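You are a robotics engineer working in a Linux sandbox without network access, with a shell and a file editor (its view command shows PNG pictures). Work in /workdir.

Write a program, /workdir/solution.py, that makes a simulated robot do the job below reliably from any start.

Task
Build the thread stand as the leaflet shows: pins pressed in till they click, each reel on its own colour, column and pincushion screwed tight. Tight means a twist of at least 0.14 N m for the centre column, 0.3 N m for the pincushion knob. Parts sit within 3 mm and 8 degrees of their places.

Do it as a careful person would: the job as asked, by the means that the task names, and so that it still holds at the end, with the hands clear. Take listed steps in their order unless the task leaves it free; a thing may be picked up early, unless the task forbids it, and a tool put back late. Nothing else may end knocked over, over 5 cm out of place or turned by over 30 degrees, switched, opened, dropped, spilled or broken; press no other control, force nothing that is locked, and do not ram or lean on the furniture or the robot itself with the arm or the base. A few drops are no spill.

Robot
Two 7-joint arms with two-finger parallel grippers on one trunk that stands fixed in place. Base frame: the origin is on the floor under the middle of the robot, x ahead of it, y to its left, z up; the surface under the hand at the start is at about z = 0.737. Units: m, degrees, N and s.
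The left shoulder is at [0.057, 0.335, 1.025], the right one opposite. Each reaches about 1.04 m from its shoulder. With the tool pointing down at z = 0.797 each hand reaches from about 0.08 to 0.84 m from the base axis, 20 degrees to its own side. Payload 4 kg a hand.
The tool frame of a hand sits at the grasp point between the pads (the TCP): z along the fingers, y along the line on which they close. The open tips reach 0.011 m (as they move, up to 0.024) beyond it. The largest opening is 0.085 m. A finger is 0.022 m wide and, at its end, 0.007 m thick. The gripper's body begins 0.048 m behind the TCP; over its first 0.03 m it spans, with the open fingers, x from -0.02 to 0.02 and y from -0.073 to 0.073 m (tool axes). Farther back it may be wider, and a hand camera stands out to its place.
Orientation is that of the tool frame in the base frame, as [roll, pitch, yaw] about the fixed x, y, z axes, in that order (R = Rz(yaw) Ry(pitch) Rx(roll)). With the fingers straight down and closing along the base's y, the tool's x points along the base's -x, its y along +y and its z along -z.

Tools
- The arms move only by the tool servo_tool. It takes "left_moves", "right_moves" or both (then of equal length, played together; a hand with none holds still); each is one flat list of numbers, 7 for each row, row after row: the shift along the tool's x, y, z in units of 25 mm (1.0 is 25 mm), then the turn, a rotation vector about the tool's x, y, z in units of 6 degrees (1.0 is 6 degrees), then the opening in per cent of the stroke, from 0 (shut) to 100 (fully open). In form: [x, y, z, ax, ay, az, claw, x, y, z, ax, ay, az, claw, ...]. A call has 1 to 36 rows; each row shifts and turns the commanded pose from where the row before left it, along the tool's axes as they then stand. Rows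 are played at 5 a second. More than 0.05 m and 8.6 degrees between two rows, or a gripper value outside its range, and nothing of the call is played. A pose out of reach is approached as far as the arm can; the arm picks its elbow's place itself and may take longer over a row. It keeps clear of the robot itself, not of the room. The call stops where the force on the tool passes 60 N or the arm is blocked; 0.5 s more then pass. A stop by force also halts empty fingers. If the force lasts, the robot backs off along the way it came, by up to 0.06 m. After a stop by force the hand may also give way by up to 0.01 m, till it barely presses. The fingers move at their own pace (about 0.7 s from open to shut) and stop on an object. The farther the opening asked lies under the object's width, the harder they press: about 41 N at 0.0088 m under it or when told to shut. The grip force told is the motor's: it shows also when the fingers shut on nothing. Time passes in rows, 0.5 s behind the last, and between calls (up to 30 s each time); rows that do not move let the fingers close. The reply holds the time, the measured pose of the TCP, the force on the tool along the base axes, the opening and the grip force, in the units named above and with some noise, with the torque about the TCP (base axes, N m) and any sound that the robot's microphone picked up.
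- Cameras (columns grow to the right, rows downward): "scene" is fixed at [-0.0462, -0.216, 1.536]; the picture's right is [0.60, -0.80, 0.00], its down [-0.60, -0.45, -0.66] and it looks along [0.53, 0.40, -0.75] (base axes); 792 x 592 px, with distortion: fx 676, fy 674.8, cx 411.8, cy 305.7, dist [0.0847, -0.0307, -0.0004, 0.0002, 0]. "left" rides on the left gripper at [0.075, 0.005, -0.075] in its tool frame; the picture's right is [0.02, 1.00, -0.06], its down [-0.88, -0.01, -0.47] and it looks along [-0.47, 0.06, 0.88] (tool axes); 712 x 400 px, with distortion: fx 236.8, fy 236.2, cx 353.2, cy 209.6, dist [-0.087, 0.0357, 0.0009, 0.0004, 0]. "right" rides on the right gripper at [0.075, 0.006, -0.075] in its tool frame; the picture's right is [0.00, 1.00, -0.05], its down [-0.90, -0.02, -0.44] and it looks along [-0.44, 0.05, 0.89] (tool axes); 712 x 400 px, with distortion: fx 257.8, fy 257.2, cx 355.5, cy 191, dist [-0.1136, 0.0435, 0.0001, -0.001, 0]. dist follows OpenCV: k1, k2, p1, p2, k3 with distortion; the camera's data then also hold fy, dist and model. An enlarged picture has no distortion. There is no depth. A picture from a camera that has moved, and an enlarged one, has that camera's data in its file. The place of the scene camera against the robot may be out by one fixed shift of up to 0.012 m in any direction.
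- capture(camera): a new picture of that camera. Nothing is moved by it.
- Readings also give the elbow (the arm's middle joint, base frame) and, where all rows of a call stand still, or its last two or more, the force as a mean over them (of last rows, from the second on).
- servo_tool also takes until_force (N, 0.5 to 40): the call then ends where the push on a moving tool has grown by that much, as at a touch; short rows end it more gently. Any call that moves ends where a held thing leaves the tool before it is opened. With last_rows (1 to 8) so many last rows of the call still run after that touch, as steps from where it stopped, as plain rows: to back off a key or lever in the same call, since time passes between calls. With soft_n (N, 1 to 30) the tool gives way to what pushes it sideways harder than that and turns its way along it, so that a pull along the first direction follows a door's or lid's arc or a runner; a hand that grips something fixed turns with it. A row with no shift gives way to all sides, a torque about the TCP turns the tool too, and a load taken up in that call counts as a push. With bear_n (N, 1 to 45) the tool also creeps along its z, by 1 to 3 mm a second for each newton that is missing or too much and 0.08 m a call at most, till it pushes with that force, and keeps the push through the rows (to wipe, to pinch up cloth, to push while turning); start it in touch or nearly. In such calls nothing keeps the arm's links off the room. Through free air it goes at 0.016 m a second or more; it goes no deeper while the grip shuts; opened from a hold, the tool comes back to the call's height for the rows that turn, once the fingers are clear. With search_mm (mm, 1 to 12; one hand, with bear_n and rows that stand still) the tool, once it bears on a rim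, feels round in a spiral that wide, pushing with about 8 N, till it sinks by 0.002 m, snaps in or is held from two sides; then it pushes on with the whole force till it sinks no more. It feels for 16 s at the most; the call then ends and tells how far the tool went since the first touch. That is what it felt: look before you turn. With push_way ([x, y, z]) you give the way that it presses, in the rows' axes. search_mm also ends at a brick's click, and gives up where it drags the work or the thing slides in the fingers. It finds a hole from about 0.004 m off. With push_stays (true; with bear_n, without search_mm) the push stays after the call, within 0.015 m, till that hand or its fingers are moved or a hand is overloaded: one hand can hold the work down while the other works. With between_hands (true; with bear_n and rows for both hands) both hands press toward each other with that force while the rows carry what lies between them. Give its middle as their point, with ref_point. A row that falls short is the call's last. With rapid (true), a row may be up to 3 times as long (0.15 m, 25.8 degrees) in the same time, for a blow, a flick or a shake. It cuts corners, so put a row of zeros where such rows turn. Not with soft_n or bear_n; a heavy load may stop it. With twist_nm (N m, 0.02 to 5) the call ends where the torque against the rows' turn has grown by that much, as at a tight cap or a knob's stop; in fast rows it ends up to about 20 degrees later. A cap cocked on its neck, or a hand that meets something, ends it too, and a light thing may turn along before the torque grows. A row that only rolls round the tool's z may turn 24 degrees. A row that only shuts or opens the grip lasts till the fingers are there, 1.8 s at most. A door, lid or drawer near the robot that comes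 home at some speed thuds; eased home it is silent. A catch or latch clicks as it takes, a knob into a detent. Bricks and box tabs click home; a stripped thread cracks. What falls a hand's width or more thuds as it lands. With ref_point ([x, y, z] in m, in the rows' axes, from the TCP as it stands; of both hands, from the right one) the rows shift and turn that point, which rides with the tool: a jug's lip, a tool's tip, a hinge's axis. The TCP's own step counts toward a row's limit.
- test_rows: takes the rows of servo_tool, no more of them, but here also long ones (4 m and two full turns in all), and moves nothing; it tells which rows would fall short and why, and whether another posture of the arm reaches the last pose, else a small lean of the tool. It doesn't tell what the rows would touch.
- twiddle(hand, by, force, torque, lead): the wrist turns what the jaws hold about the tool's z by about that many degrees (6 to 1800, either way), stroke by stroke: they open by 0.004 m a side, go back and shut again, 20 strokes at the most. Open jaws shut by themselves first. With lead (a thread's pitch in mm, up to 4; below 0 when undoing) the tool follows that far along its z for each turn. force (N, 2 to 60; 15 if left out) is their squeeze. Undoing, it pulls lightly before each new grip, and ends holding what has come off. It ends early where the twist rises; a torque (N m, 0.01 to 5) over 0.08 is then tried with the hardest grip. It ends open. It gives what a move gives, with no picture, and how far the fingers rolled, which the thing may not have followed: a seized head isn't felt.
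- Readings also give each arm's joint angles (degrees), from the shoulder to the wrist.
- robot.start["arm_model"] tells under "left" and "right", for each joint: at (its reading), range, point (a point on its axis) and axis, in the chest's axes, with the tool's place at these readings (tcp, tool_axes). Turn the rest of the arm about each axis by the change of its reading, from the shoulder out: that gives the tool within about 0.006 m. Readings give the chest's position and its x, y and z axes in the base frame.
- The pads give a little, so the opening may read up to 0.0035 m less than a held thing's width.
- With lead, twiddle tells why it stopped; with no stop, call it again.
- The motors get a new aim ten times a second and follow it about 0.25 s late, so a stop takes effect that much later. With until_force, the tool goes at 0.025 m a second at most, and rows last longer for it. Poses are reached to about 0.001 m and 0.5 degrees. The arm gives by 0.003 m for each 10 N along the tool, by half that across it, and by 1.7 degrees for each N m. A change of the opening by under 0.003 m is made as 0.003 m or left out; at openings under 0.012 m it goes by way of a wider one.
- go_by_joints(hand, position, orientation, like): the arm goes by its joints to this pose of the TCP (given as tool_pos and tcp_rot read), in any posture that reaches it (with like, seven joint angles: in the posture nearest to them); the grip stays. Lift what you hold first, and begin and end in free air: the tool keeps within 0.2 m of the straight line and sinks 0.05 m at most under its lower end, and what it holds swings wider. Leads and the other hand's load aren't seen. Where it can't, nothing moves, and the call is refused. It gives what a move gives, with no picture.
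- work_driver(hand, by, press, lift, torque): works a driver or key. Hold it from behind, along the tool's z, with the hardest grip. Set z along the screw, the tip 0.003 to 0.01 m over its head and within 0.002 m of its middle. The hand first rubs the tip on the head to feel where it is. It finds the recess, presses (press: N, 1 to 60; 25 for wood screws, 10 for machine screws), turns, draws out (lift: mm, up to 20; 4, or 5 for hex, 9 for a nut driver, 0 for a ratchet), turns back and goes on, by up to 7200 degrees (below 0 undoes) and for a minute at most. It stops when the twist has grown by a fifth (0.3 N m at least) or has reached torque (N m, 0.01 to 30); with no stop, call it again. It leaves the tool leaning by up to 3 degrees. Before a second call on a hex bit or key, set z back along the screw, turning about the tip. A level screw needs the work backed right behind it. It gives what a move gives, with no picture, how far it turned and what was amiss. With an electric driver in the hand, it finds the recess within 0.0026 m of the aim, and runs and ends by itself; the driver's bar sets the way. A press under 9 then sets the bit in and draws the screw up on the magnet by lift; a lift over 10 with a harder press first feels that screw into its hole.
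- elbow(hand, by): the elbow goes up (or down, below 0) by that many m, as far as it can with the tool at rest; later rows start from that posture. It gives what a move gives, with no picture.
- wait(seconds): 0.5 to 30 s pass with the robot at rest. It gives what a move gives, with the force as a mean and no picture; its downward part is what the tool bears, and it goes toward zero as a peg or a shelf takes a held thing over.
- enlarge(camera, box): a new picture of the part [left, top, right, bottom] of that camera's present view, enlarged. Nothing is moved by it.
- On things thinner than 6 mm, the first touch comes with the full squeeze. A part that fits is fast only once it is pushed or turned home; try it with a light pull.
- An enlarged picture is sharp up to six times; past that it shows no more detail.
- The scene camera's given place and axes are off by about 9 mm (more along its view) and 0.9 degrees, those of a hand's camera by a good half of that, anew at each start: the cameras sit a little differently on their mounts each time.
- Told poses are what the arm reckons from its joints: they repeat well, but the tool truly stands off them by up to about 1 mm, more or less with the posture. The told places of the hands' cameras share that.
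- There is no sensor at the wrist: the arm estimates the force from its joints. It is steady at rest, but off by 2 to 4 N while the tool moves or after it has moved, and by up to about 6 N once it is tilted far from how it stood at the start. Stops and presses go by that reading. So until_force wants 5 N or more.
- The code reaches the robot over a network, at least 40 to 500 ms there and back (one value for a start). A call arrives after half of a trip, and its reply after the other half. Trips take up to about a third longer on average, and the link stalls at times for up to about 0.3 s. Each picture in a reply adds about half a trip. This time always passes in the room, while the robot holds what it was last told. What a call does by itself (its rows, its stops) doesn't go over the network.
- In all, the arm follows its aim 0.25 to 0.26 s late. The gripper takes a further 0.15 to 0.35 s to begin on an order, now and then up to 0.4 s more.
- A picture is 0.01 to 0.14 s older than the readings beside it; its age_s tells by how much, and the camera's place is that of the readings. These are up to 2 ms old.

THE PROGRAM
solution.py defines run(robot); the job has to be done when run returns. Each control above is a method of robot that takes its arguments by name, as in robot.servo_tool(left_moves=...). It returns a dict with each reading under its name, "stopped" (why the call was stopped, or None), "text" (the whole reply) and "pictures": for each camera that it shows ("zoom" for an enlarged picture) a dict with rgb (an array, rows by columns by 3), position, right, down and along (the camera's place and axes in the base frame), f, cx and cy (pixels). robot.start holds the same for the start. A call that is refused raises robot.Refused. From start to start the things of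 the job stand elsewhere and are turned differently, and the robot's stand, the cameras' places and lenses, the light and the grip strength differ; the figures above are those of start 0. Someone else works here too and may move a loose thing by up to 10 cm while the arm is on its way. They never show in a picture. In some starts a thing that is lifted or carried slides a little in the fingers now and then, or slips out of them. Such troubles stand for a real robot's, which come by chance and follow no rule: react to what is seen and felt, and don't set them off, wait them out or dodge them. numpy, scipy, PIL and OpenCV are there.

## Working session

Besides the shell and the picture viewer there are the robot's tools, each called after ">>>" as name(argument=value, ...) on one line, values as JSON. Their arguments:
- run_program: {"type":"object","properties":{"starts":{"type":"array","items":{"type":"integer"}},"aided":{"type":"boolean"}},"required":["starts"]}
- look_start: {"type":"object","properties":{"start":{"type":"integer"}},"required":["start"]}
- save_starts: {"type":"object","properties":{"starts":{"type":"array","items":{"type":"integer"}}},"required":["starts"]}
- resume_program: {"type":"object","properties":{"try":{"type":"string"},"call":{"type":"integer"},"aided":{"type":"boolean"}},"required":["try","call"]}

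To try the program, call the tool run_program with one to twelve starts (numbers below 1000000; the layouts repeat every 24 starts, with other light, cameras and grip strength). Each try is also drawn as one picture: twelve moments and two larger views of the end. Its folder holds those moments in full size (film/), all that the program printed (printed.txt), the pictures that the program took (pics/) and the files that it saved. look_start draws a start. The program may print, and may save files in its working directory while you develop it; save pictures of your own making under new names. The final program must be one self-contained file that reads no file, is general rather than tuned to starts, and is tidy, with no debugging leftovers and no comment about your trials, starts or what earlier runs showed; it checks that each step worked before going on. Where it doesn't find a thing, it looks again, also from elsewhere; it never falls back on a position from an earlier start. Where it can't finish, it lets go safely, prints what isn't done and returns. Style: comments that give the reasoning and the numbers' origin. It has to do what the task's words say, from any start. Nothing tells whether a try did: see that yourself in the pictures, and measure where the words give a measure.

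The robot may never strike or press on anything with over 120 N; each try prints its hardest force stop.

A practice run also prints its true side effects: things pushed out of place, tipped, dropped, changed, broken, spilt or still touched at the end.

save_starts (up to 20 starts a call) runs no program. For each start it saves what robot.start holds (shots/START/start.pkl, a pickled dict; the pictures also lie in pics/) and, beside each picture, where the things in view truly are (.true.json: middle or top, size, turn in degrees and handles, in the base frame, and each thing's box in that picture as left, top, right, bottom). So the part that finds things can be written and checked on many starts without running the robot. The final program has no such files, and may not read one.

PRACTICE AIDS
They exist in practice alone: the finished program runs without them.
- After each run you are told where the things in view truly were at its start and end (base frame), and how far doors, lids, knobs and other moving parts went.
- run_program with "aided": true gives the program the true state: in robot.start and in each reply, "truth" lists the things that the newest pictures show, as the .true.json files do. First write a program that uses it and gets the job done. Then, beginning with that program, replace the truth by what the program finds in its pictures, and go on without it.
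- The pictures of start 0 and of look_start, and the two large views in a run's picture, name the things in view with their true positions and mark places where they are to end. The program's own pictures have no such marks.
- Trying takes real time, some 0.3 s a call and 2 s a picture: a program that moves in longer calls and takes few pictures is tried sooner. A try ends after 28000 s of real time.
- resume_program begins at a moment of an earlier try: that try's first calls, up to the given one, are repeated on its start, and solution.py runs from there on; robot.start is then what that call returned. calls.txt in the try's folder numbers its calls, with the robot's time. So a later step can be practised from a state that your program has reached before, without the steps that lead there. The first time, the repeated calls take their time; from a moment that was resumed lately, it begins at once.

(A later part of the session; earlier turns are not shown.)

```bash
    """Yields (part, position, yaw, pitch, upright pitch) for each way of taking the part."""
    along = part.place(part.shape.tips * UP) + tip_reach(part.width) * part.axis
    if part.tilt < 10:
        for yaw in range(0, 360, 10):
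            yield part, along, yaw, 0, 0
            for pitch in (-15, 15):     # for places too near the shoulder or too far from it
                yield part, slanted_position(part, yaw, pitch, part.place(part.shape.tips * UP)[2]), yaw, pitch, pitch
    elif part.tilt < 50:
        yield part, along, bearing(part.axis), -part.tilt, 0
        yield part, along, bearing(-part.axis), part.tilt, 0
    else:
        lowest = part.skin[:, 2].min() + min(1.5 * MM, part.radius / 6)
        for end in [part, part.reversed()][:1 + part.shape.reversible]:
            for pitch in (-35, -25, 50, 60):
                yaw = bearing(end.axis * -np.sign(pitch))
                yield end, slanted_position(end, yaw, pitch, lowest), yaw, pitch, pitch - np.sign(pitch) * end.tilt


class Job(Bench):
    """The leaflet's steps."""

    # ---- taking a part

    def best_grip(self, part, seat, keep=None):
        """The roomiest way to take the part; rather one that serves for fitting it, and rather `keep`."""
        obstacles = [self.obstacles(but=part), self.mat.surroundings()]
        if part.skin[:, 2].min() < self.mat.middle[2] - 0.004 and not 10 <= part.tilt < 50:
            ground = self.mat.ground(0.004).reshape(-1, 3)
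            obstacles.append(ground[abs(self.mat.outside(ground)) < Mat.MARGIN] - MM * UP)
        obstacles = np.vstack(obstacles)
        fitters = [arm for arm in self.arms if self.can_fit(arm, seat)]
        grips = []
        for end, position, yaw, pitch, upright in ways_to_grip(part):
            arms = [arm for arm in self.arms if self.can_go(arm, position, yaw, pitch)]
            free = room(obstacles, position, yaw, pitch, part.width + 2 * PLAY) if arms else 0
            for arm in arms if free > -MM else []:
                swing = abs(arm.unwound(yaw, position) - arm.unwound(seat_bearing(seat, self.base, arm), seat.foot))
                cost = (-min(free, 0.012) / MM + 7 * (upright != 0 or arm not in fitters) + swing / 200
                        + abs(pitch) / 20 + 6 * (upright < -20) + 2 * apart(position, arm.shoulder))
                if keep and arm is keep.arm and abs(wrap(yaw - keep.yaw)) < 8:
                    cost -= 2
                grips.append(Grip(cost, end, arm, position, yaw, pitch, upright))
        return min(grips, key=lambda grip: grip.cost, default=None)

    def can_fit(self, arm, seat):
        """Whether the arm reaches the seat, with some room to spare for looking."""
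        away = bearing(seat.foot - arm.shoulder)
        return self.can_go(arm, seat.foot + 0.06 * UP + 0.03 * heading(away), away, 0)

    def inspect(self, part, grip):
        """Measures the part from three places over it. It may have been moved since it was last seen."""
        arm, axes, views = grip.arm, tool_axes(grip.yaw), []
        self.make_way(arm)
        obstacles = self.obstacles()
        for back, aside, up in ((0.06, 0.03, 0.06), (0.03, -0.04, 0.05), (0, 0, 0.03)):
            position = grip.position + axes @ [-back, aside, -up]
            while room(obstacles, position, grip.yaw, grip.pitch, 0.06) < 0.017:
                position += 0.005 * UP
            self.travel(arm, position, grip.yaw, grip.pitch, 0.06)
            views.append(arm.look(part.middle, 0.018 + max(part.radius, 0.3 * part.height)))
        ticks = np.arange(-0.012, 0.0125, MM)
        shifts = np.array(list(itertools.product(ticks, ticks, [0])))
        others = self.near(part)
        rough = part.moved(shifts[support(part, views, shifts, others=others).argmax()])
        found, score = settle(rough, views, 0.0025, (3, 3, 3, 5, 5, 5, 0.3), others)
        log("inspect", found, score, found.foot - part.foot, [support(found, [v], blur=0.5 * MM, others=others)[0] for v in views])
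        if min(score, 1.4 * support(found, views[-1:], others=others)[0]) < part.shape.sure:
            raise Lost(f"the {part.name} is not where it was")
        self.replace(part, found)
        return found

    def take(self, seat):
        """Picks up a part for the seat, so that it can be fitted. Returns the arm that has it."""
        for _ in range(4):
            parts = [part for part in self.loose if part.shape is seat.shape and part.colour == seat.colour]
            if not parts:
                raise Lost(f"no {seat.name} is to be seen")
            choices = [(part, grip) for part in parts if (grip := self.best_grip(part, seat))]
            if choices:
                part, grip = min(choices, key=lambda choice: choice[1].cost)
                part = self.inspect(part, grip)
            if not choices or not (grip := self.best_grip(part, seat, keep=grip)):
                raise Lost(f"no hand can get at the {seat.name}")
            self.pick(part, grip)
            if grip.upright == 0 and self.can_fit(grip.arm, seat):
                return grip.arm
            self.set_aside(grip.arm)
        raise Failure(f"the {seat.name} could not be stood up within reach")

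    def pick(self, part, grip):
        arm = grip.arm
        log("pick", arm.side, grip.cost, grip.yaw, grip.pitch)
        self.make_way(arm)
        over = at_height(grip.position, part.skin[:, 2].max() + 0.045)
        self.travel(arm, over, grip.yaw, grip.pitch, part.width + 2 * PLAY)
        arm.open_to(part.width + 2 * PLAY)
        if not arm.go(grip.position + 0.004 * UP, stride=0.005, until_force=8):
            raise Lost(f"the fingers met something on their way to the {part.name}")
        arm.go(grip.position, stride=0.002, until_force=7)
        arm.open_to(0)
        log("  gap", arm.gap - part.width, (arm.position - grip.position), arm.stopped)
        if not -3.5 * MM < arm.gap - part.width < 2 * MM:
            arm.open_to(max(arm.gap, part.width) + 2 * PLAY)
            raise Lost(f"the fingers did not get the {part.name}")
        # The pads centre the part between them and turn it parallel to themselves.
        arm.hold(grip.part)
        waist = arm.load.place(part.shape.waist * UP)
        squared = Rotation.align_vectors([arm.load.axis * [1, 0, 1]], [arm.load.axis])[0].as_matrix()
        arm.load = arm.load.carried(waist, np.eye(3), waist * [1, 0, 1], squared)
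        self.replace(part, None)
        self.measure_load(arm)
        arm.move(arm.aim + 0.025 * UP, stride=0.008)

    def measure_load(self, arm):
        """Measures how the part sits in the fingers; it may have slid or swung between the pads."""
        held = arm.held
        views = [arm.look(held.middle, 0.012 + max(held.radius, 0.3 * held.height))]
        # One picture tells depth poorly, so the part keeps its depth in the grip unless it has clearly moved.
        found = fit(held, views, 0.0015, (1, 1, 0, 0.1, 0.1, 2, 0), frame=arm.axes)
        score = support(found, views, blur=0.5 * MM)[0]
        log("  load", (found.foot - held.foot) @ arm.axes, found.axis @ arm.axes, score)
        arm.hold(found)

    def carry_pose(self, arm, foot, yaw):
        """The TCP and the pitch at which the held part stands upright with its foot there."""
        pitch = np.degrees(np.arctan2(arm.load.axis[0], -arm.load.axis[2]))
        return foot - tool_axes(yaw, pitch) @ arm.load.foot, yaw, pitch

    def set_aside(self, arm):
        """Stands the held part upright on a free spot of the mat, for a better grip or for the other hand."""
        part = arm.held
        obstacles = np.vstack([self.obstacles(), self.mat.surroundings()])
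        spots = self.mat.ground(0.03).reshape(-1, 3)
        takers = [other for other in self.arms if self.can_fit(other, self.base.moved(0.064 * heading(bearing(self.base.foot - other.shoulder))))]
        choices = []
        for spot in spots[self.mat.outside(spots) < -0.025 - part.radius]:
            clear = np.linalg.norm((obstacles - spot)[:, :2], axis=1).min() - part.radius
            if clear > 0.015 and any(self.can_go(other, spot + 0.02 * UP, 0, 0) for other in takers):
                for yaw in range(0, 360, 30):
                    pose = self.carry_pose(arm, spot, yaw)
                    swing = abs(arm.unwound(yaw, spot) - arm.attitude()[0])
                    choices.append((apart(spot, part.foot) - 6 * min(clear, 0.05) + swing / 2000, pose))
        for _, (position, yaw, pitch) in sorted(choices, key=lambda choice: choice[0]):
            # A slanted finger may reach below a short part, which then has a few mm to fall.
            bulk = corners(np.array([*finger_boxes(part.width), *BODY_BOXES])) @ tool_axes(yaw, pitch)[2]
            position[2] = max(position[2] + 0.3 * MM, self.mat.middle[2] + 1.5 * MM - bulk.min())
            if self.can_go(arm, position, yaw, pitch) and room(obstacles, position, yaw, pitch, part.width + 0.02) > 0.012:
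                log("aside", position, yaw, pitch)
                self.travel(arm, position + 0.02 * UP, yaw, pitch)
                arm.go(position, stride=0.002, until_force=6)
                self.loose.append(arm.held.moved((self.mat.middle[2] - arm.held.foot[2]) * UP))
                return self.let_go(arm)
        raise Failure(f"there is no room to stand the {part.name}")

    def let_go(self, arm):
        """Opens a little, as there may be little room, and rises clear of the part."""
        part, arm.load = arm.held, None
        arm.open_to(max(part.width + 0.007, 0.014))     # below 12 mm the jaws go by way of a wider opening
        arm.move(at_height(arm.aim, part.skin[:, 2].max() + 0.05), stride=0.015)

    # ---- fitting it

    def seat(self, shape, k):
        """The k-th part of that shape as it is to sit in the finished stand."""
        if shape is BOBBIN:
            tier = self.fitted(TIER)
            return Part(shape, tier.place(np.r_[PEGS[k], 8] * MM), self.base.scale)
        height = {COLUMN: 24, PIN: 24 - 12, REEL: 24, TIER: 24 + 85, CUSHION: 24 + 85 + 28}[shape]
        foot = self.base.place(np.r_[HOLES[k] if shape in (PIN, REEL) else (0, 0), height] * MM)
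        return Part(shape, foot, self.base.scale, self.base.axes, COLOURS[k] if shape is REEL else None)

    def fitted(self, shape):
        return next(part for part in self.built if part.shape is shape)

    def sight_stand(self, arm, shape):
        """Measures, from where the hand is now, the base or the tier that bears the seats of that shape."""
        bearer = self.fitted(TIER) if shape in (BOBBIN, CUSHION) else self.base
        view = arm.look(bearer.middle, bearer.radius)
        others = [*self.near(bearer), *([arm.held] if arm.load else [])]
        ticks = np.arange(-0.015, 0.0155, MM)
        shifts = np.array(list(itertools.product(ticks, ticks, [0])))
        rough = bearer.moved(shifts[support(bearer, [view], shifts, others=others).argmax()])
        found, score = settle(rough, [view], 0.002, (3, 3, 0.1, 0, 0, 3, 0), others)
        log("  sight", found.foot - bearer.foot, wrap(found.turn - bearer.turn), score)
        if score < bearer.shape.sure:
            raise Lost(f"the {bearer.name} is not where it was")
        if bearer is self.base:
            self.shift_stand(found)
        else:
            self.built = [part.carried(bearer.foot, bearer.axes, found.foot, found.axes)
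                          if part.shape in (TIER, BOBBIN) else part for part in self.built]
        return view

    def seat_yaw(self, arm, seat):
        """The yaw with the most room at the seat. The tier must also have a peg in line with the red ring."""
        now, period = arm.attitude()[0], seat.shape.period
        yaws = now + seat.turn - arm.held.turn + np.arange(0, 360, period) if period else np.arange(0, 360, 5)
        obstacles = np.vstack([self.obstacles(), self.mat.surroundings()])
        obstacles = obstacles[(obstacles[:, 2] > seat.foot[2] + 0.003)
                              & (np.linalg.norm((obstacles - seat.foot)[:, :2], axis=1) > 0.006)]

        def cost(yaw):
            pose = self.carry_pose(arm, seat.foot, yaw)
            return (100 * (not self.can_go(arm, *pose)) - min(room(obstacles, *pose, seat.width + 0.008), 0.01) / MM
                    + abs(wrap(yaw - seat_bearing(seat, self.base, arm))) / 30)

        return min(yaws, key=cost)

    def offer(self, arm, shape, k):
        """Brings the held part over its seat and lowers it. Returns how far short of home it stopped."""
        seat = self.seat(shape, k)
        yaw, mouth = self.seat_yaw(arm, seat), shape.mouth * seat.scale * UP
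        # From a little behind and above, the camera sees the seat past the held part.
        self.travel(arm, *self.carry_pose(arm, seat.foot + mouth + 0.03 * UP - 0.8 * seat.radius * heading(yaw), yaw))
        self.measure_load(arm)
        view = self.sight_stand(arm, shape)
        seat = self.seat(shape, k)
        if shape is TIER:
            yaw += wrap(seat.turn - arm.held.turn, TIER.period)
        if shape in (TIER, CUSHION):    # the stud's top is far over the base, so it is measured itself
            column = self.fitted(COLUMN)
            guess = column.moved(at_height(self.fitted(TIER).foot - column.foot, 0)) if shape is CUSHION else column
            found = fit(guess, [view], 0.0015, (1, 1, 0, 0, 0, 0, 0), [*self.near(column), arm.held])
            log("  stud", found.foot - guess.foot)
            seat = seat.moved(at_height(found.foot - seat.foot, 0))
        # The arm ignores steps under 1 mm, so its landing error is worked off on the way down.
        for over in (0.012, 0.006, 0.0025):
            arm.move(*self.carry_pose(arm, seat.foot + mouth + over * UP, yaw), stride=0.012)
        log("  over", arm.held.foot - seat.foot - mouth)
        arm.go(*self.carry_pose(arm, seat.foot + 0.5 * MM * UP, yaw), stride=0.002, until_force=6)
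        log("  down", arm.held.foot - seat.foot, arm.force, arm.stopped[:40], arm.heard)
        return seat

    def feel_in(self, arm, force):
        """From the rim that the part bears on, feels round for the way in."""
        arm.play([(arm.aim, arm.aim_axes)] * 3, bear_n=force, search_mm=3)
        arm.follow(1.0)
        log("  feel", arm.held.foot, arm.force, arm.stopped, arm.heard)

    def slip_on(self, arm, seat):
        """Reels, tier and bobbins go over their pins by their own weight."""
        if arm.held.foot[2] - seat.foot[2] > 0.003:
            self.feel_in(arm, 8)
            arm.go(at_height(arm.aim, arm.position[2] + seat.foot[2] - arm.held.foot[2] + 0.003), stride=0.002, until_force=6)
            log("  down", arm.held.foot - seat.foot, arm.force, arm.stopped[:40], arm.heard)
        if arm.held.foot[2] - seat.foot[2] > 0.006:
            raise Failure(f"the {seat.name} does not go on")
        self.let_go(arm)

    def press_in(self, arm, seat):
        """Presses a pin down till it clicks."""
        arm.go(arm.aim - (arm.held.foot[2] - seat.foot[2] + 0.012) * UP, stride=0.001, until_force=30)
        log("  press", arm.held.foot - seat.foot, arm.force, arm.stopped[:40], arm.heard)
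        clicked = "snap" in arm.heard or "click" in arm.heard
        arm.go(arm.aim + abs(arm.force[2]) * Arm.GIVE * UP)
        if not clicked:
            raise Failure("the pin did not click")
        self.let_go(arm)

    def screw_on(self, arm, seat):
        """Runs the part down its thread and tightens it."""
        if arm.held.foot[2] - seat.foot[2] > seat.shape.mouth * seat.scale - 0.0005:
            self.feel_in(arm, 8)
        arm.load = None
        for _ in range(4):
            reply = arm.robot.twiddle(hand=arm.side, by=1800, force=20, torque=0.5, lead=1.25)
            arm.read(reply)
            arm.follow(1.0)
            log("  twiddle", arm.position - seat.foot, arm.gap, arm.torque, [l for l in reply["text"].split("\n") if not l.startswith(("left_", "right_", "chest"))])
            if arm.stopped:
                break
        arm.hold(seat)
        self.let_go(arm)

    def is_seated(self, arm, shape, k):
        """Looks whether the part sits in its place."""
        seat = self.seat(shape, k)
        view = self.sight_stand(arm, shape)
        seat = self.seat(shape, k)
        others = self.near(seat)
        found = fit(seat, [view], 0.002, (0.1, 0.1, 2, 0, 0, 3, 0), others)
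        score = support(found, [view], blur=0.5 * MM, others=others)[0]
        log("  seated", found.foot - seat.foot, wrap(found.turn - seat.turn), score)
        return True

    def fit_part(self, shape, k):
        arm = self.take(self.seat(shape, k))
        seat = self.offer(arm, shape, k)
        {PIN: self.press_in, COLUMN: self.screw_on, CUSHION: self.screw_on}.get(shape, self.slip_on)(arm, seat)
        self.is_seated(arm, shape, k)
        self.built.append(self.seat(shape, k))


def seat_bearing(seat, base, arm):
    """Where the camera side should point at a seat: away from the column, else along the arm."""
    return bearing(seat.foot - (base.foot if apart(seat.foot, base.foot) > 0.01 else arm.shoulder))


# The leaflet's order.
STEPS = [(COLUMN, 0), *[(PIN, k) for k in range(6)], *[(REEL, k) for k in range(6)],
         (TIER, 0), *[(BOBBIN, k) for k in range(5)], (CUSHION, 0)]


def run(robot):
    job = Job(robot)
    job.first_look()
    for shape, k in STEPS:
        for _ in range(3):
            try:
                log("STEP", shape.name, k)
                job.fit_part(shape, k)
                break
            except Lost as trouble:
                log("LOST", trouble)
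                if any(arm.load for arm in job.arms):
                    raise
                job.take_stock()
    for arm in job.arms:
        job.park(arm)
EOF
cat > src/z_log.py <<'EOF'


_LOG = {}


def log(*items):
    def show(x):
        if isinstance(x, Part):
            return f"{x.name} {show(x.foot)} s{x.scale:.3f} tilt{x.tilt:.1f}"
        if isinstance(x, np.ndarray) and x.shape == (3,) and abs(x).max() < 1.5:
            return "(" + " ".join(f"{v * 1e3:.1f}" for v in x) + ")"
        if isinstance(x, (list, tuple, np.ndarray)):
            return "[" + " ".join(show(v) for v in x) + "]"
        return f"{x:.3g}" if isinstance(x, (float, np.floating)) else str(x)
    line = " ".join(show(x) for x in items)
    if "robot" in _LOG:
        line = f"{_LOG['robot'].n} " + line
    print(line, file=_LOG.get("file"), flush=True)
EOF
python3 - <<'EOF'
s=open('/workdir/dev_tail.py').read()
s=s.replace("        _run(_Rec(robot))\n","        _LOG.update(robot=_Rec(robot), file=open('log.txt', 'w'))\n        _run(_LOG['robot'])\n")
open('/workdir/dev_tail.py','w').write(s)
EOF
python3 build.py dev; cat > t6.py <<'EOF'
from dv import *
import sys,io
from stats import truth
cal=pickle.load(open('cal15.pkl','rb'))
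for st in map(int,sys.argv[1:]):
    R=Replay(folder(15,st)); arms,V=R.views(lib); lib._LOG['file']=f=io.StringIO()
    for h,a in arms.items(): a.mount_error=cal[st,h]
    for v in V: v.correct()
    J=Job(R); J.mat=Mat(V[:4],.747); V=V[4:]; t=time.time()
    J.find_base(V); J.mat=Mat(V,J.base.foot[2]); J.find_loose(V)
    T=truth(st); b=[x for x in T if 'base' in x['name']][0]
    print('START',st,'%.0fs'%(time.time()-t),len(J.loose),'red err %.0f'%wrap(J.base.turn-b['yaw']+90),J.hues.round(),J.mat.half)
    for x in T:
        if 'base' in x['name']: continue
        p=min(J.loose,key=lambda p:np.linalg.norm(p.middle-x['centre'])); e=np.linalg.norm(p.middle-x['centre'])
        if e>0.003 or (p.colour or '') not in x['name'] or p.tilt>7: print('   ',x['name'],x['tilt'],p.name,'%.1fmm tilt %.0f'%(e*1e3,p.tilt))
    sc={}
    for l in f.getvalue().split('\n')[:-1]: sc.setdefault(l.split()[1],[]).append(int(100*float(l.split()[-1])))
    print('   ',sc)
EOF
export OMP_NUM_THREADS=1; (python3 t6.py 1 3 8 9 22 > /tmp/a.txt 2>&1 &  python3 t6.py 13 15 20 > /tmp/b.txt 2>&1; wait); cat /tmp/a.txt /tmp/b.txt
```

```text
START 1 26s 20 red err 0 [  8.  27.  47. 123. 226. 276.] [0.1698 0.4474]
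    {'tier': [63], 'pincushion': [70, 37, 36, 36, 31, 28], 'column': [62, 30, 26, 17, 8], 'reel': [86, 85, 82, 82, 81, 78, 31], 'bobbin': [80, 77, 76, 76, 66, 51, 45, 44, 44, 43, 32], 'pin': [52, 49, 45, 42, 41, 38, 37, 27, 23, 20, 16, 15, 15, 12, 9, 4, 4, 2]}
START 3 22s 20 red err 0 [  4.  27.  47. 140. 228. 266.] [0.1674 0.4396]
    {'tier': [54], 'pincushion': [67, 41, 37, 33, 33], 'column': [58, 29, 29], 'reel': [83, 83, 82, 80, 79, 74, 30], 'bobbin': [76, 73, 71, 64, 58, 45, 43, 42, 41, 38, 30], 'pin': [50, 48, 47, 46, 44, 42, 31, 30, 25, 25, 25, 24, 23, 21, 19, 17, 14, 14]}
START 8 22s 20 red err -0 [  0.  21.  41. 114. 225. 277.] [0.1623 0.4267]
    {'tier': [59], 'pincushion': [73, 45, 40, 39, 31], 'column': [62, 34, 25], 'reel': [86, 85, 81, 81, 79, 79], 'bobbin': [77, 74, 69, 66, 60, 47, 46, 46, 45, 42, 32], 'pin': [57, 55, 46, 45, 41, 39, 36, 31, 28, 27, 26, 26, 26, 26, 24, 23, 22, 18]}
START 9 23s 20 red err -0 [  6.  28.  50. 136. 225. 266.] [0.1655 0.4349]
    {'tier': [64], 'pincushion': [69, 36, 35, 35, 33, 32, 30, 28, 28], 'column': [62, 28], 'reel': [84, 84, 84, 82, 81, 81, 29], 'bobbin': [79, 77, 68, 64, 61, 54, 49, 49, 41, 39], 'pin': [55, 54, 45, 45, 44, 44, 33, 32, 31, 29, 28, 26, 24, 24, 23, 21, 21, 20]}
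START 22 115s 19 red err 0 [  5.  25.  46. 105. 228. 284.] [0.1644 0.4319]
    blue cotton reel 90 blue reel 0.6mm tilt 92
    wound bobbin 35 bobbin 105.7mm tilt 2
    {'tier': [58], 'pincushion': [64, 44, 35, 35, 33, 33], 'column': [60, 28], 'reel': [84, 83, 82, 79, 72, 70, 36], 'bobbin': [77, 73, 65, 59, 46, 43, 41, 41, 38, 31, 47, 44, 43, 39, 37, 37, 34, 34, 32, 30, 29, 29, 28], 'pin': [62, 45, 43, 43, 41, 39, 36, 36, 28, 24, 22, 21, 21, 19, 17, 17, 16, 11]}
START 13 23s 20 red err 0 [  4.  22.  41. 108. 230. 283.] [0.1667 0.4385]
    {'tier': [55], 'pincushion': [69, 46, 36, 36, 26], 'column': [59, 33], 'reel': [82, 82, 81, 80, 80, 77], 'bobbin': [74, 73, 66, 62, 60, 54, 53, 49, 46, 43], 'pin': [59, 54, 53, 50, 47, 46, 37, 31, 28, 27, 27, 26, 26, 24, 24, 23, 23, 22]}
START 15 23s 20 red err 0 [  3.  25.  48. 107. 212. 273.] [0.166  0.4347]
    wound bobbin 90 bobbin 56.6mm tilt 1
    wound bobbin 90 pincushion 64.2mm tilt 1
    {'tier': [56], 'pincushion': [64, 49, 40, 37, 36], 'column': [59, 28, 25], 'reel': [84, 81, 80, 80, 74, 73, 27], 'bobbin': [74, 71, 63, 63, 56, 48, 43, 36, 33, 32], 'pin': [47, 39, 39, 38, 38, 37, 34, 28, 27, 26, 25, 24, 22, 22, 19, 19, 15, 13]}
START 20 22s 20 red err 0 [ 10.  29.  49. 120. 223. 283.] [0.1689 0.4453]
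    wound bobbin 0 pincushion 48.9mm tilt 1
    {'tier': [59], 'pincushion': [65, 44, 42, 33, 33, 31], 'column': [61], 'reel': [85, 85, 83, 81, 79, 78, 32], 'bobbin': [81, 81, 65, 63, 62, 61, 51, 44, 43, 42, 33], 'pin': [52, 48, 42, 40, 40, 39, 33, 29, 29, 28, 25, 25, 23, 21, 21, 20, 19, 9]}
```

```bash
cd /workdir && ls && wc -l src/*.py && cat src/a_head.py src/b_hand.py src/c_arm.py
```

```text
build.py
cal0.pkl
cal15.pkl
cam.py
dev_tail.py
dims.py
dv.py
e1.py
lib.py
lib0.py
lib1.py
meas.py
mont.py
pics
replay.py
runs
shots
solution.py
src
start0
stats.py
t1.py
t2.py
t3.py
t4.py
t5.py
t6.py
t7.py
v
   67 src/a_head.py
   40 src/b_hand.py
  135 src/c_arm.py
  146 src/d_view.py
  217 src/e_parts.py
   67 src/f_mat.py
  185 src/g_bench.py
  343 src/h_job.py
   18 src/z_log.py
 1218 total
"""Builds the thread stand: column, pins, reels, bobbin tier, bobbins, pincushion.

The hand cameras are first calibrated on the base's coloured rings and on the
finger pads. Every part is then found by fitting the outline of its model to
the pictures, looked at again from close by before it is taken, and measured
once more in the fingers, in the same picture as its seat. Heights, forces and
sounds tell whether it went home, and a last look confirms it.

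Lengths are in metres and angles in degrees unless a name says otherwise.
"""
import itertools
from collections import namedtuple

import cv2
import numpy as np
from scipy.ndimage import maximum_filter
from scipy.optimize import least_squares, linear_sum_assignment
from scipy.spatial.transform import Rotation

MM = 0.001
UP = np.array([0.0, 0.0, 1.0])


class Failure(Exception):
    """A step did not work; the message says why."""


class Lost(Failure):
    """A part is not where it was thought to be."""


def unit(v):
    return v / np.maximum(np.linalg.norm(v, axis=-1, keepdims=True), 1e-12)


def heading(angle):
    """The level unit vector at that bearing."""
    a = np.radians(angle)
    return np.stack([np.cos(a), np.sin(a), 0 * a], -1)


def spokes(count):
    return heading(np.linspace(0, 360, int(count), endpoint=False))


def bearing(v):
    return np.degrees(np.arctan2(v[1], v[0]))


def wrap(angle, period=360.0):
    return (angle + period / 2) % period - period / 2


def apart(a, b):
    """The level distance between two points."""
    return float(np.hypot(a[0] - b[0], a[1] - b[1]))


def at_height(p, z):
    return np.array([p[0], p[1], z])


def tool_axes(yaw, pitch=0.0, lean=0.0):
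    """Fingers down, camera side toward `yaw`; a positive pitch raises the camera side."""
    return Rotation.from_euler("ZXY", [yaw, lean, -pitch], degrees=True).as_matrix() * [1, -1, -1]


# ---------------------------------------------------------------- the hand's bulk

WIDEST = 0.085


def tip_reach(gap):
    """How far the tips reach past the TCP. They swing on 57.5 mm links: 11 mm open, 24 shut."""
    return np.sqrt(0.0575 ** 2 - (gap / 2 - 0.0057) ** 2) - 0.033


def finger_boxes(gap):
    """Pad, finger and links of both sides, each as (low, high) corners in the tool frame."""
    side, tip = gap / 2 / MM, tip_reach(gap) / MM
    one = np.array([[(-11, side, tip - 38), (11, side + 8, tip)],
                    [(-14, side + 6, tip - 45), (14, side + 14, tip - 10)],
                    [(-20, side, -50), (20, side + 33, tip - 37)]]) * MM
    return np.concatenate([one, np.sort(one * [1, -1, 1], axis=1)])


BODY_BOXES = np.array([[(-20, -73, -78), (20, 73, -48)],        # knuckles
                       [(-38, -73, -140), (38, 73, -70)],       # palm
                       [(40, -30, -130), (108, 30, -60)],       # camera
                       [(-75, -50, -190), (75, 50, -140)],      # flange
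                       [(-55, -55, -360), (55, 55, -190)]]) * MM  # wrist


def corners(boxes):
    return np.array([list(itertools.product(*box.T)) for box in boxes])


def box_distance(points, boxes):
    """The least distance from any point to any box; below 0 inside."""
    least = np.inf
    for low, high in boxes:
        out = np.maximum(low - points, points - high)
        gaps = np.linalg.norm(np.maximum(out, 0), axis=1) + np.minimum(out.max(1), 0)
        least = min(least, gaps.min(initial=np.inf))
    return least


# ---------------------------------------------------------------- the arms

class Arm:
    """One arm with its camera. Rows are relative, so the commanded pose is tracked as `aim`."""

    GIVE = 0.0003       # m for each N along the tool

    def __init__(self, robot, side):
        self.robot, self.side = robot, side
        self.outward = 1 if side == "left" else -1
        self.read(robot.start)
        model = robot.start["arm_model"][side]
        joints = np.array(model["point"])
        self.shoulder = joints[1] + robot.start["chest position"]
        self.upper, self.fore, self.hand = np.linalg.norm(
            np.diff([joints[1], joints[3], joints[5], model["tcp"]], axis=0), axis=1)
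        self.roll_sense = np.sign(model["axis"][6][2])
        self.aim, self.aim_axes, self.opening = self.position, self.axes, WIDEST
        self.lens = robot.start["pictures"][side]
        self.mount = (self.lens["position"] - self.position) @ self.axes
        self.mount_axes = self.axes.T @ camera_axes(self.lens)
        self.mount_error = np.zeros(6)
        self.load = None    # the part in the fingers, in the tool's frame

    def read(self, reply):
        def reading(name):
            return np.array(reply[f"{self.side}_{name}"], float)

        self.position, self.force, self.torque = map(reading, ("tool_pos", "wrist_force", "torque"))
        self.axes = Rotation.from_euler("xyz", reading("tcp_rot"), degrees=True).as_matrix()
        self.gap, self.joints = float(reading("finger_gap")), reading("joint angles")
        self.elbow = reading("elbow")
        self.stopped, self.heard = reply["stopped"] or "", str(reply.get("heard") or "")

    @property
    def held(self):
        return self.load.carried(0, np.eye(3), self.position, self.axes)

    def hold(self, part):
        self.load = part.carried(self.position, self.axes, 0, np.eye(3))

    def reaches(self, position, yaw, pitch=0.0):
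        """Whether the pose lies well within the joints' ranges, with the elbow up."""
        axes = tool_axes(yaw, pitch)
        to_wrist = position - self.hand * axes[:, 2] - self.shoulder
        span = np.linalg.norm(to_wrist)
        if not 0.257 < span < self.upper + self.fore - 0.025:   # the elbow folds to 0.245 m
            return False
        hinge = unit(np.cross(UP, to_wrist))
        at_wrist = np.arccos((span ** 2 + self.fore ** 2 - self.upper ** 2) / (2 * span * self.fore))
        forearm = Rotation.from_rotvec(hinge * at_wrist).apply(to_wrist / span) @ axes
        return forearm[2] > np.cos(np.radians(105)) and abs(bearing(forearm)) < 162

    def unwound(self, yaw, position, roll=0.0):
        """That yaw among its equals at which the last joint stands nearest to `roll`."""
        middle = bearing(position - self.shoulder) + self.roll_sense * roll
        return middle + wrap(yaw - middle)

    def attitude(self):
        """Yaw, pitch and sideways lean of the aim."""
        yaw, lean, pitch = Rotation.from_matrix(self.aim_axes * [1, -1, -1]).as_euler("ZXY", degrees=True)
        return np.array([self.unwound(yaw, self.aim, self.joints[6]), -pitch, lean])

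    def play(self, poses, **options):
        """Sends the poses as rows, at the present opening. True if nothing stopped them."""
        for first in range(0, len(poses), 36):
            rows = []
            for position, axes in poses[first:first + 36]:
                turn = Rotation.from_matrix(self.aim_axes.T @ axes).as_rotvec(degrees=True)
                rows += [*((position - self.aim) @ self.aim_axes / 0.025), *(turn / 6), 100 * self.opening / WIDEST]
                self.aim, self.aim_axes = position, axes
            self.read(self.robot.servo_tool(**{f"{self.side}_moves": [float(x) for x in rows]}, **options))
            if self.stopped:
                self.follow(1.0)
                break
        if self.load and self.gap < self.load.width - 4 * MM:   # the pads give by 3.5 mm at most
            name, self.load = self.load.name, None
            raise Lost(f"the {name} slipped out of the fingers")
        return not self.stopped

    def follow(self, share):
        """Draws the aim toward the measured pose; the next move then makes up the difference."""
        turn = Rotation.from_matrix(self.aim_axes.T @ self.axes).as_rotvec()
        self.aim = self.aim + share * (self.position - self.aim)
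        self.aim_axes = self.aim_axes @ Rotation.from_rotvec(share * turn).as_matrix()

    def go(self, position, yaw=None, pitch=None, stride=0.04, **options):
        """Moves in a straight line, by `stride` a row at most. True if nothing stopped it."""
        start, before = self.aim, self.attitude()
        after = np.array([before[0] if yaw is None else self.unwound(yaw, position),
                          before[1] if pitch is None else pitch, 0.0])
        rows = max(np.linalg.norm(position - start) / stride, np.linalg.norm(after - before) / 8.3)
        # Half steps at both ends spare a held part the jerk; the last row stands still.
        steps = np.r_[0.5, np.ones(int(rows)), 0.5, 0.0]
        poses = [(start + t * (position - start), tool_axes(*(before + t * (after - before))))
                 for t in np.cumsum(steps) / steps.sum()]
        if not self.play(poses, **options):
            return False
        # Moves land with a steady bias of some tenths of a mm and as much scatter: average it.
        self.follow(0.5 if np.linalg.norm(self.position - self.aim) < 1.5 * MM else 1.0)
        return True

    def move(self, position, yaw=None, pitch=None, stride=0.04):
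        """A move through free air."""
        if not self.go(position, yaw, pitch, stride):
            raise Failure(self.stopped)

    def untangle(self):
        """Close by the shoulder, joints 1 and 3 wind up against each other; this unwinds them."""
        if max(abs(self.joints[[0, 2, 4]])) > 95 or self.elbow[2] < self.shoulder[2] + 0.1:
            self.move(self.aim + 0.1 * UP)     # go_by_joints may sink by 0.05 m
            roll = self.roll_sense * (self.attitude()[0] - bearing(self.aim - self.shoulder))
            self.read(self.robot.go_by_joints(
                hand=self.side, position=self.position.tolist(), like=[0, 25, 0, 90, 0, 65, float(roll)],
                orientation=Rotation.from_matrix(self.axes).as_euler("xyz", degrees=True).tolist()))
            self.follow(1.0)

    def open_to(self, gap):
        self.opening = float(np.clip(gap, 0, WIDEST))
        self.play([(self.aim, self.aim_axes)] * 2)

    def look(self, point, radius):
        """An enlarged picture that shows `radius` round the point, as far as the camera sees it."""
        lens = self.lens
        ray = ((point - self.position) @ self.axes - self.mount) @ self.mount_axes
        flat = ray[:2] / ray[2]
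        square = min(flat @ flat, 2.0)
        middle = [lens["cx"], lens["cy"]] + lens["f"] * flat * np.polyval([*lens["dist"][1::-1], 1], square)
        size = np.array(lens["rgb"].shape[1::-1])
        half = size * np.clip(lens["f"] * radius / ray[2] / size[1], 1 / 12, 1 / 2)
        middle = np.clip(middle, half, size - half)
        box = [int(round(x)) for x in (*(middle - half), *(middle + half))]
        return View(self, self.robot.enlarge(camera=self.side, box=box)["pictures"]["zoom"])
```

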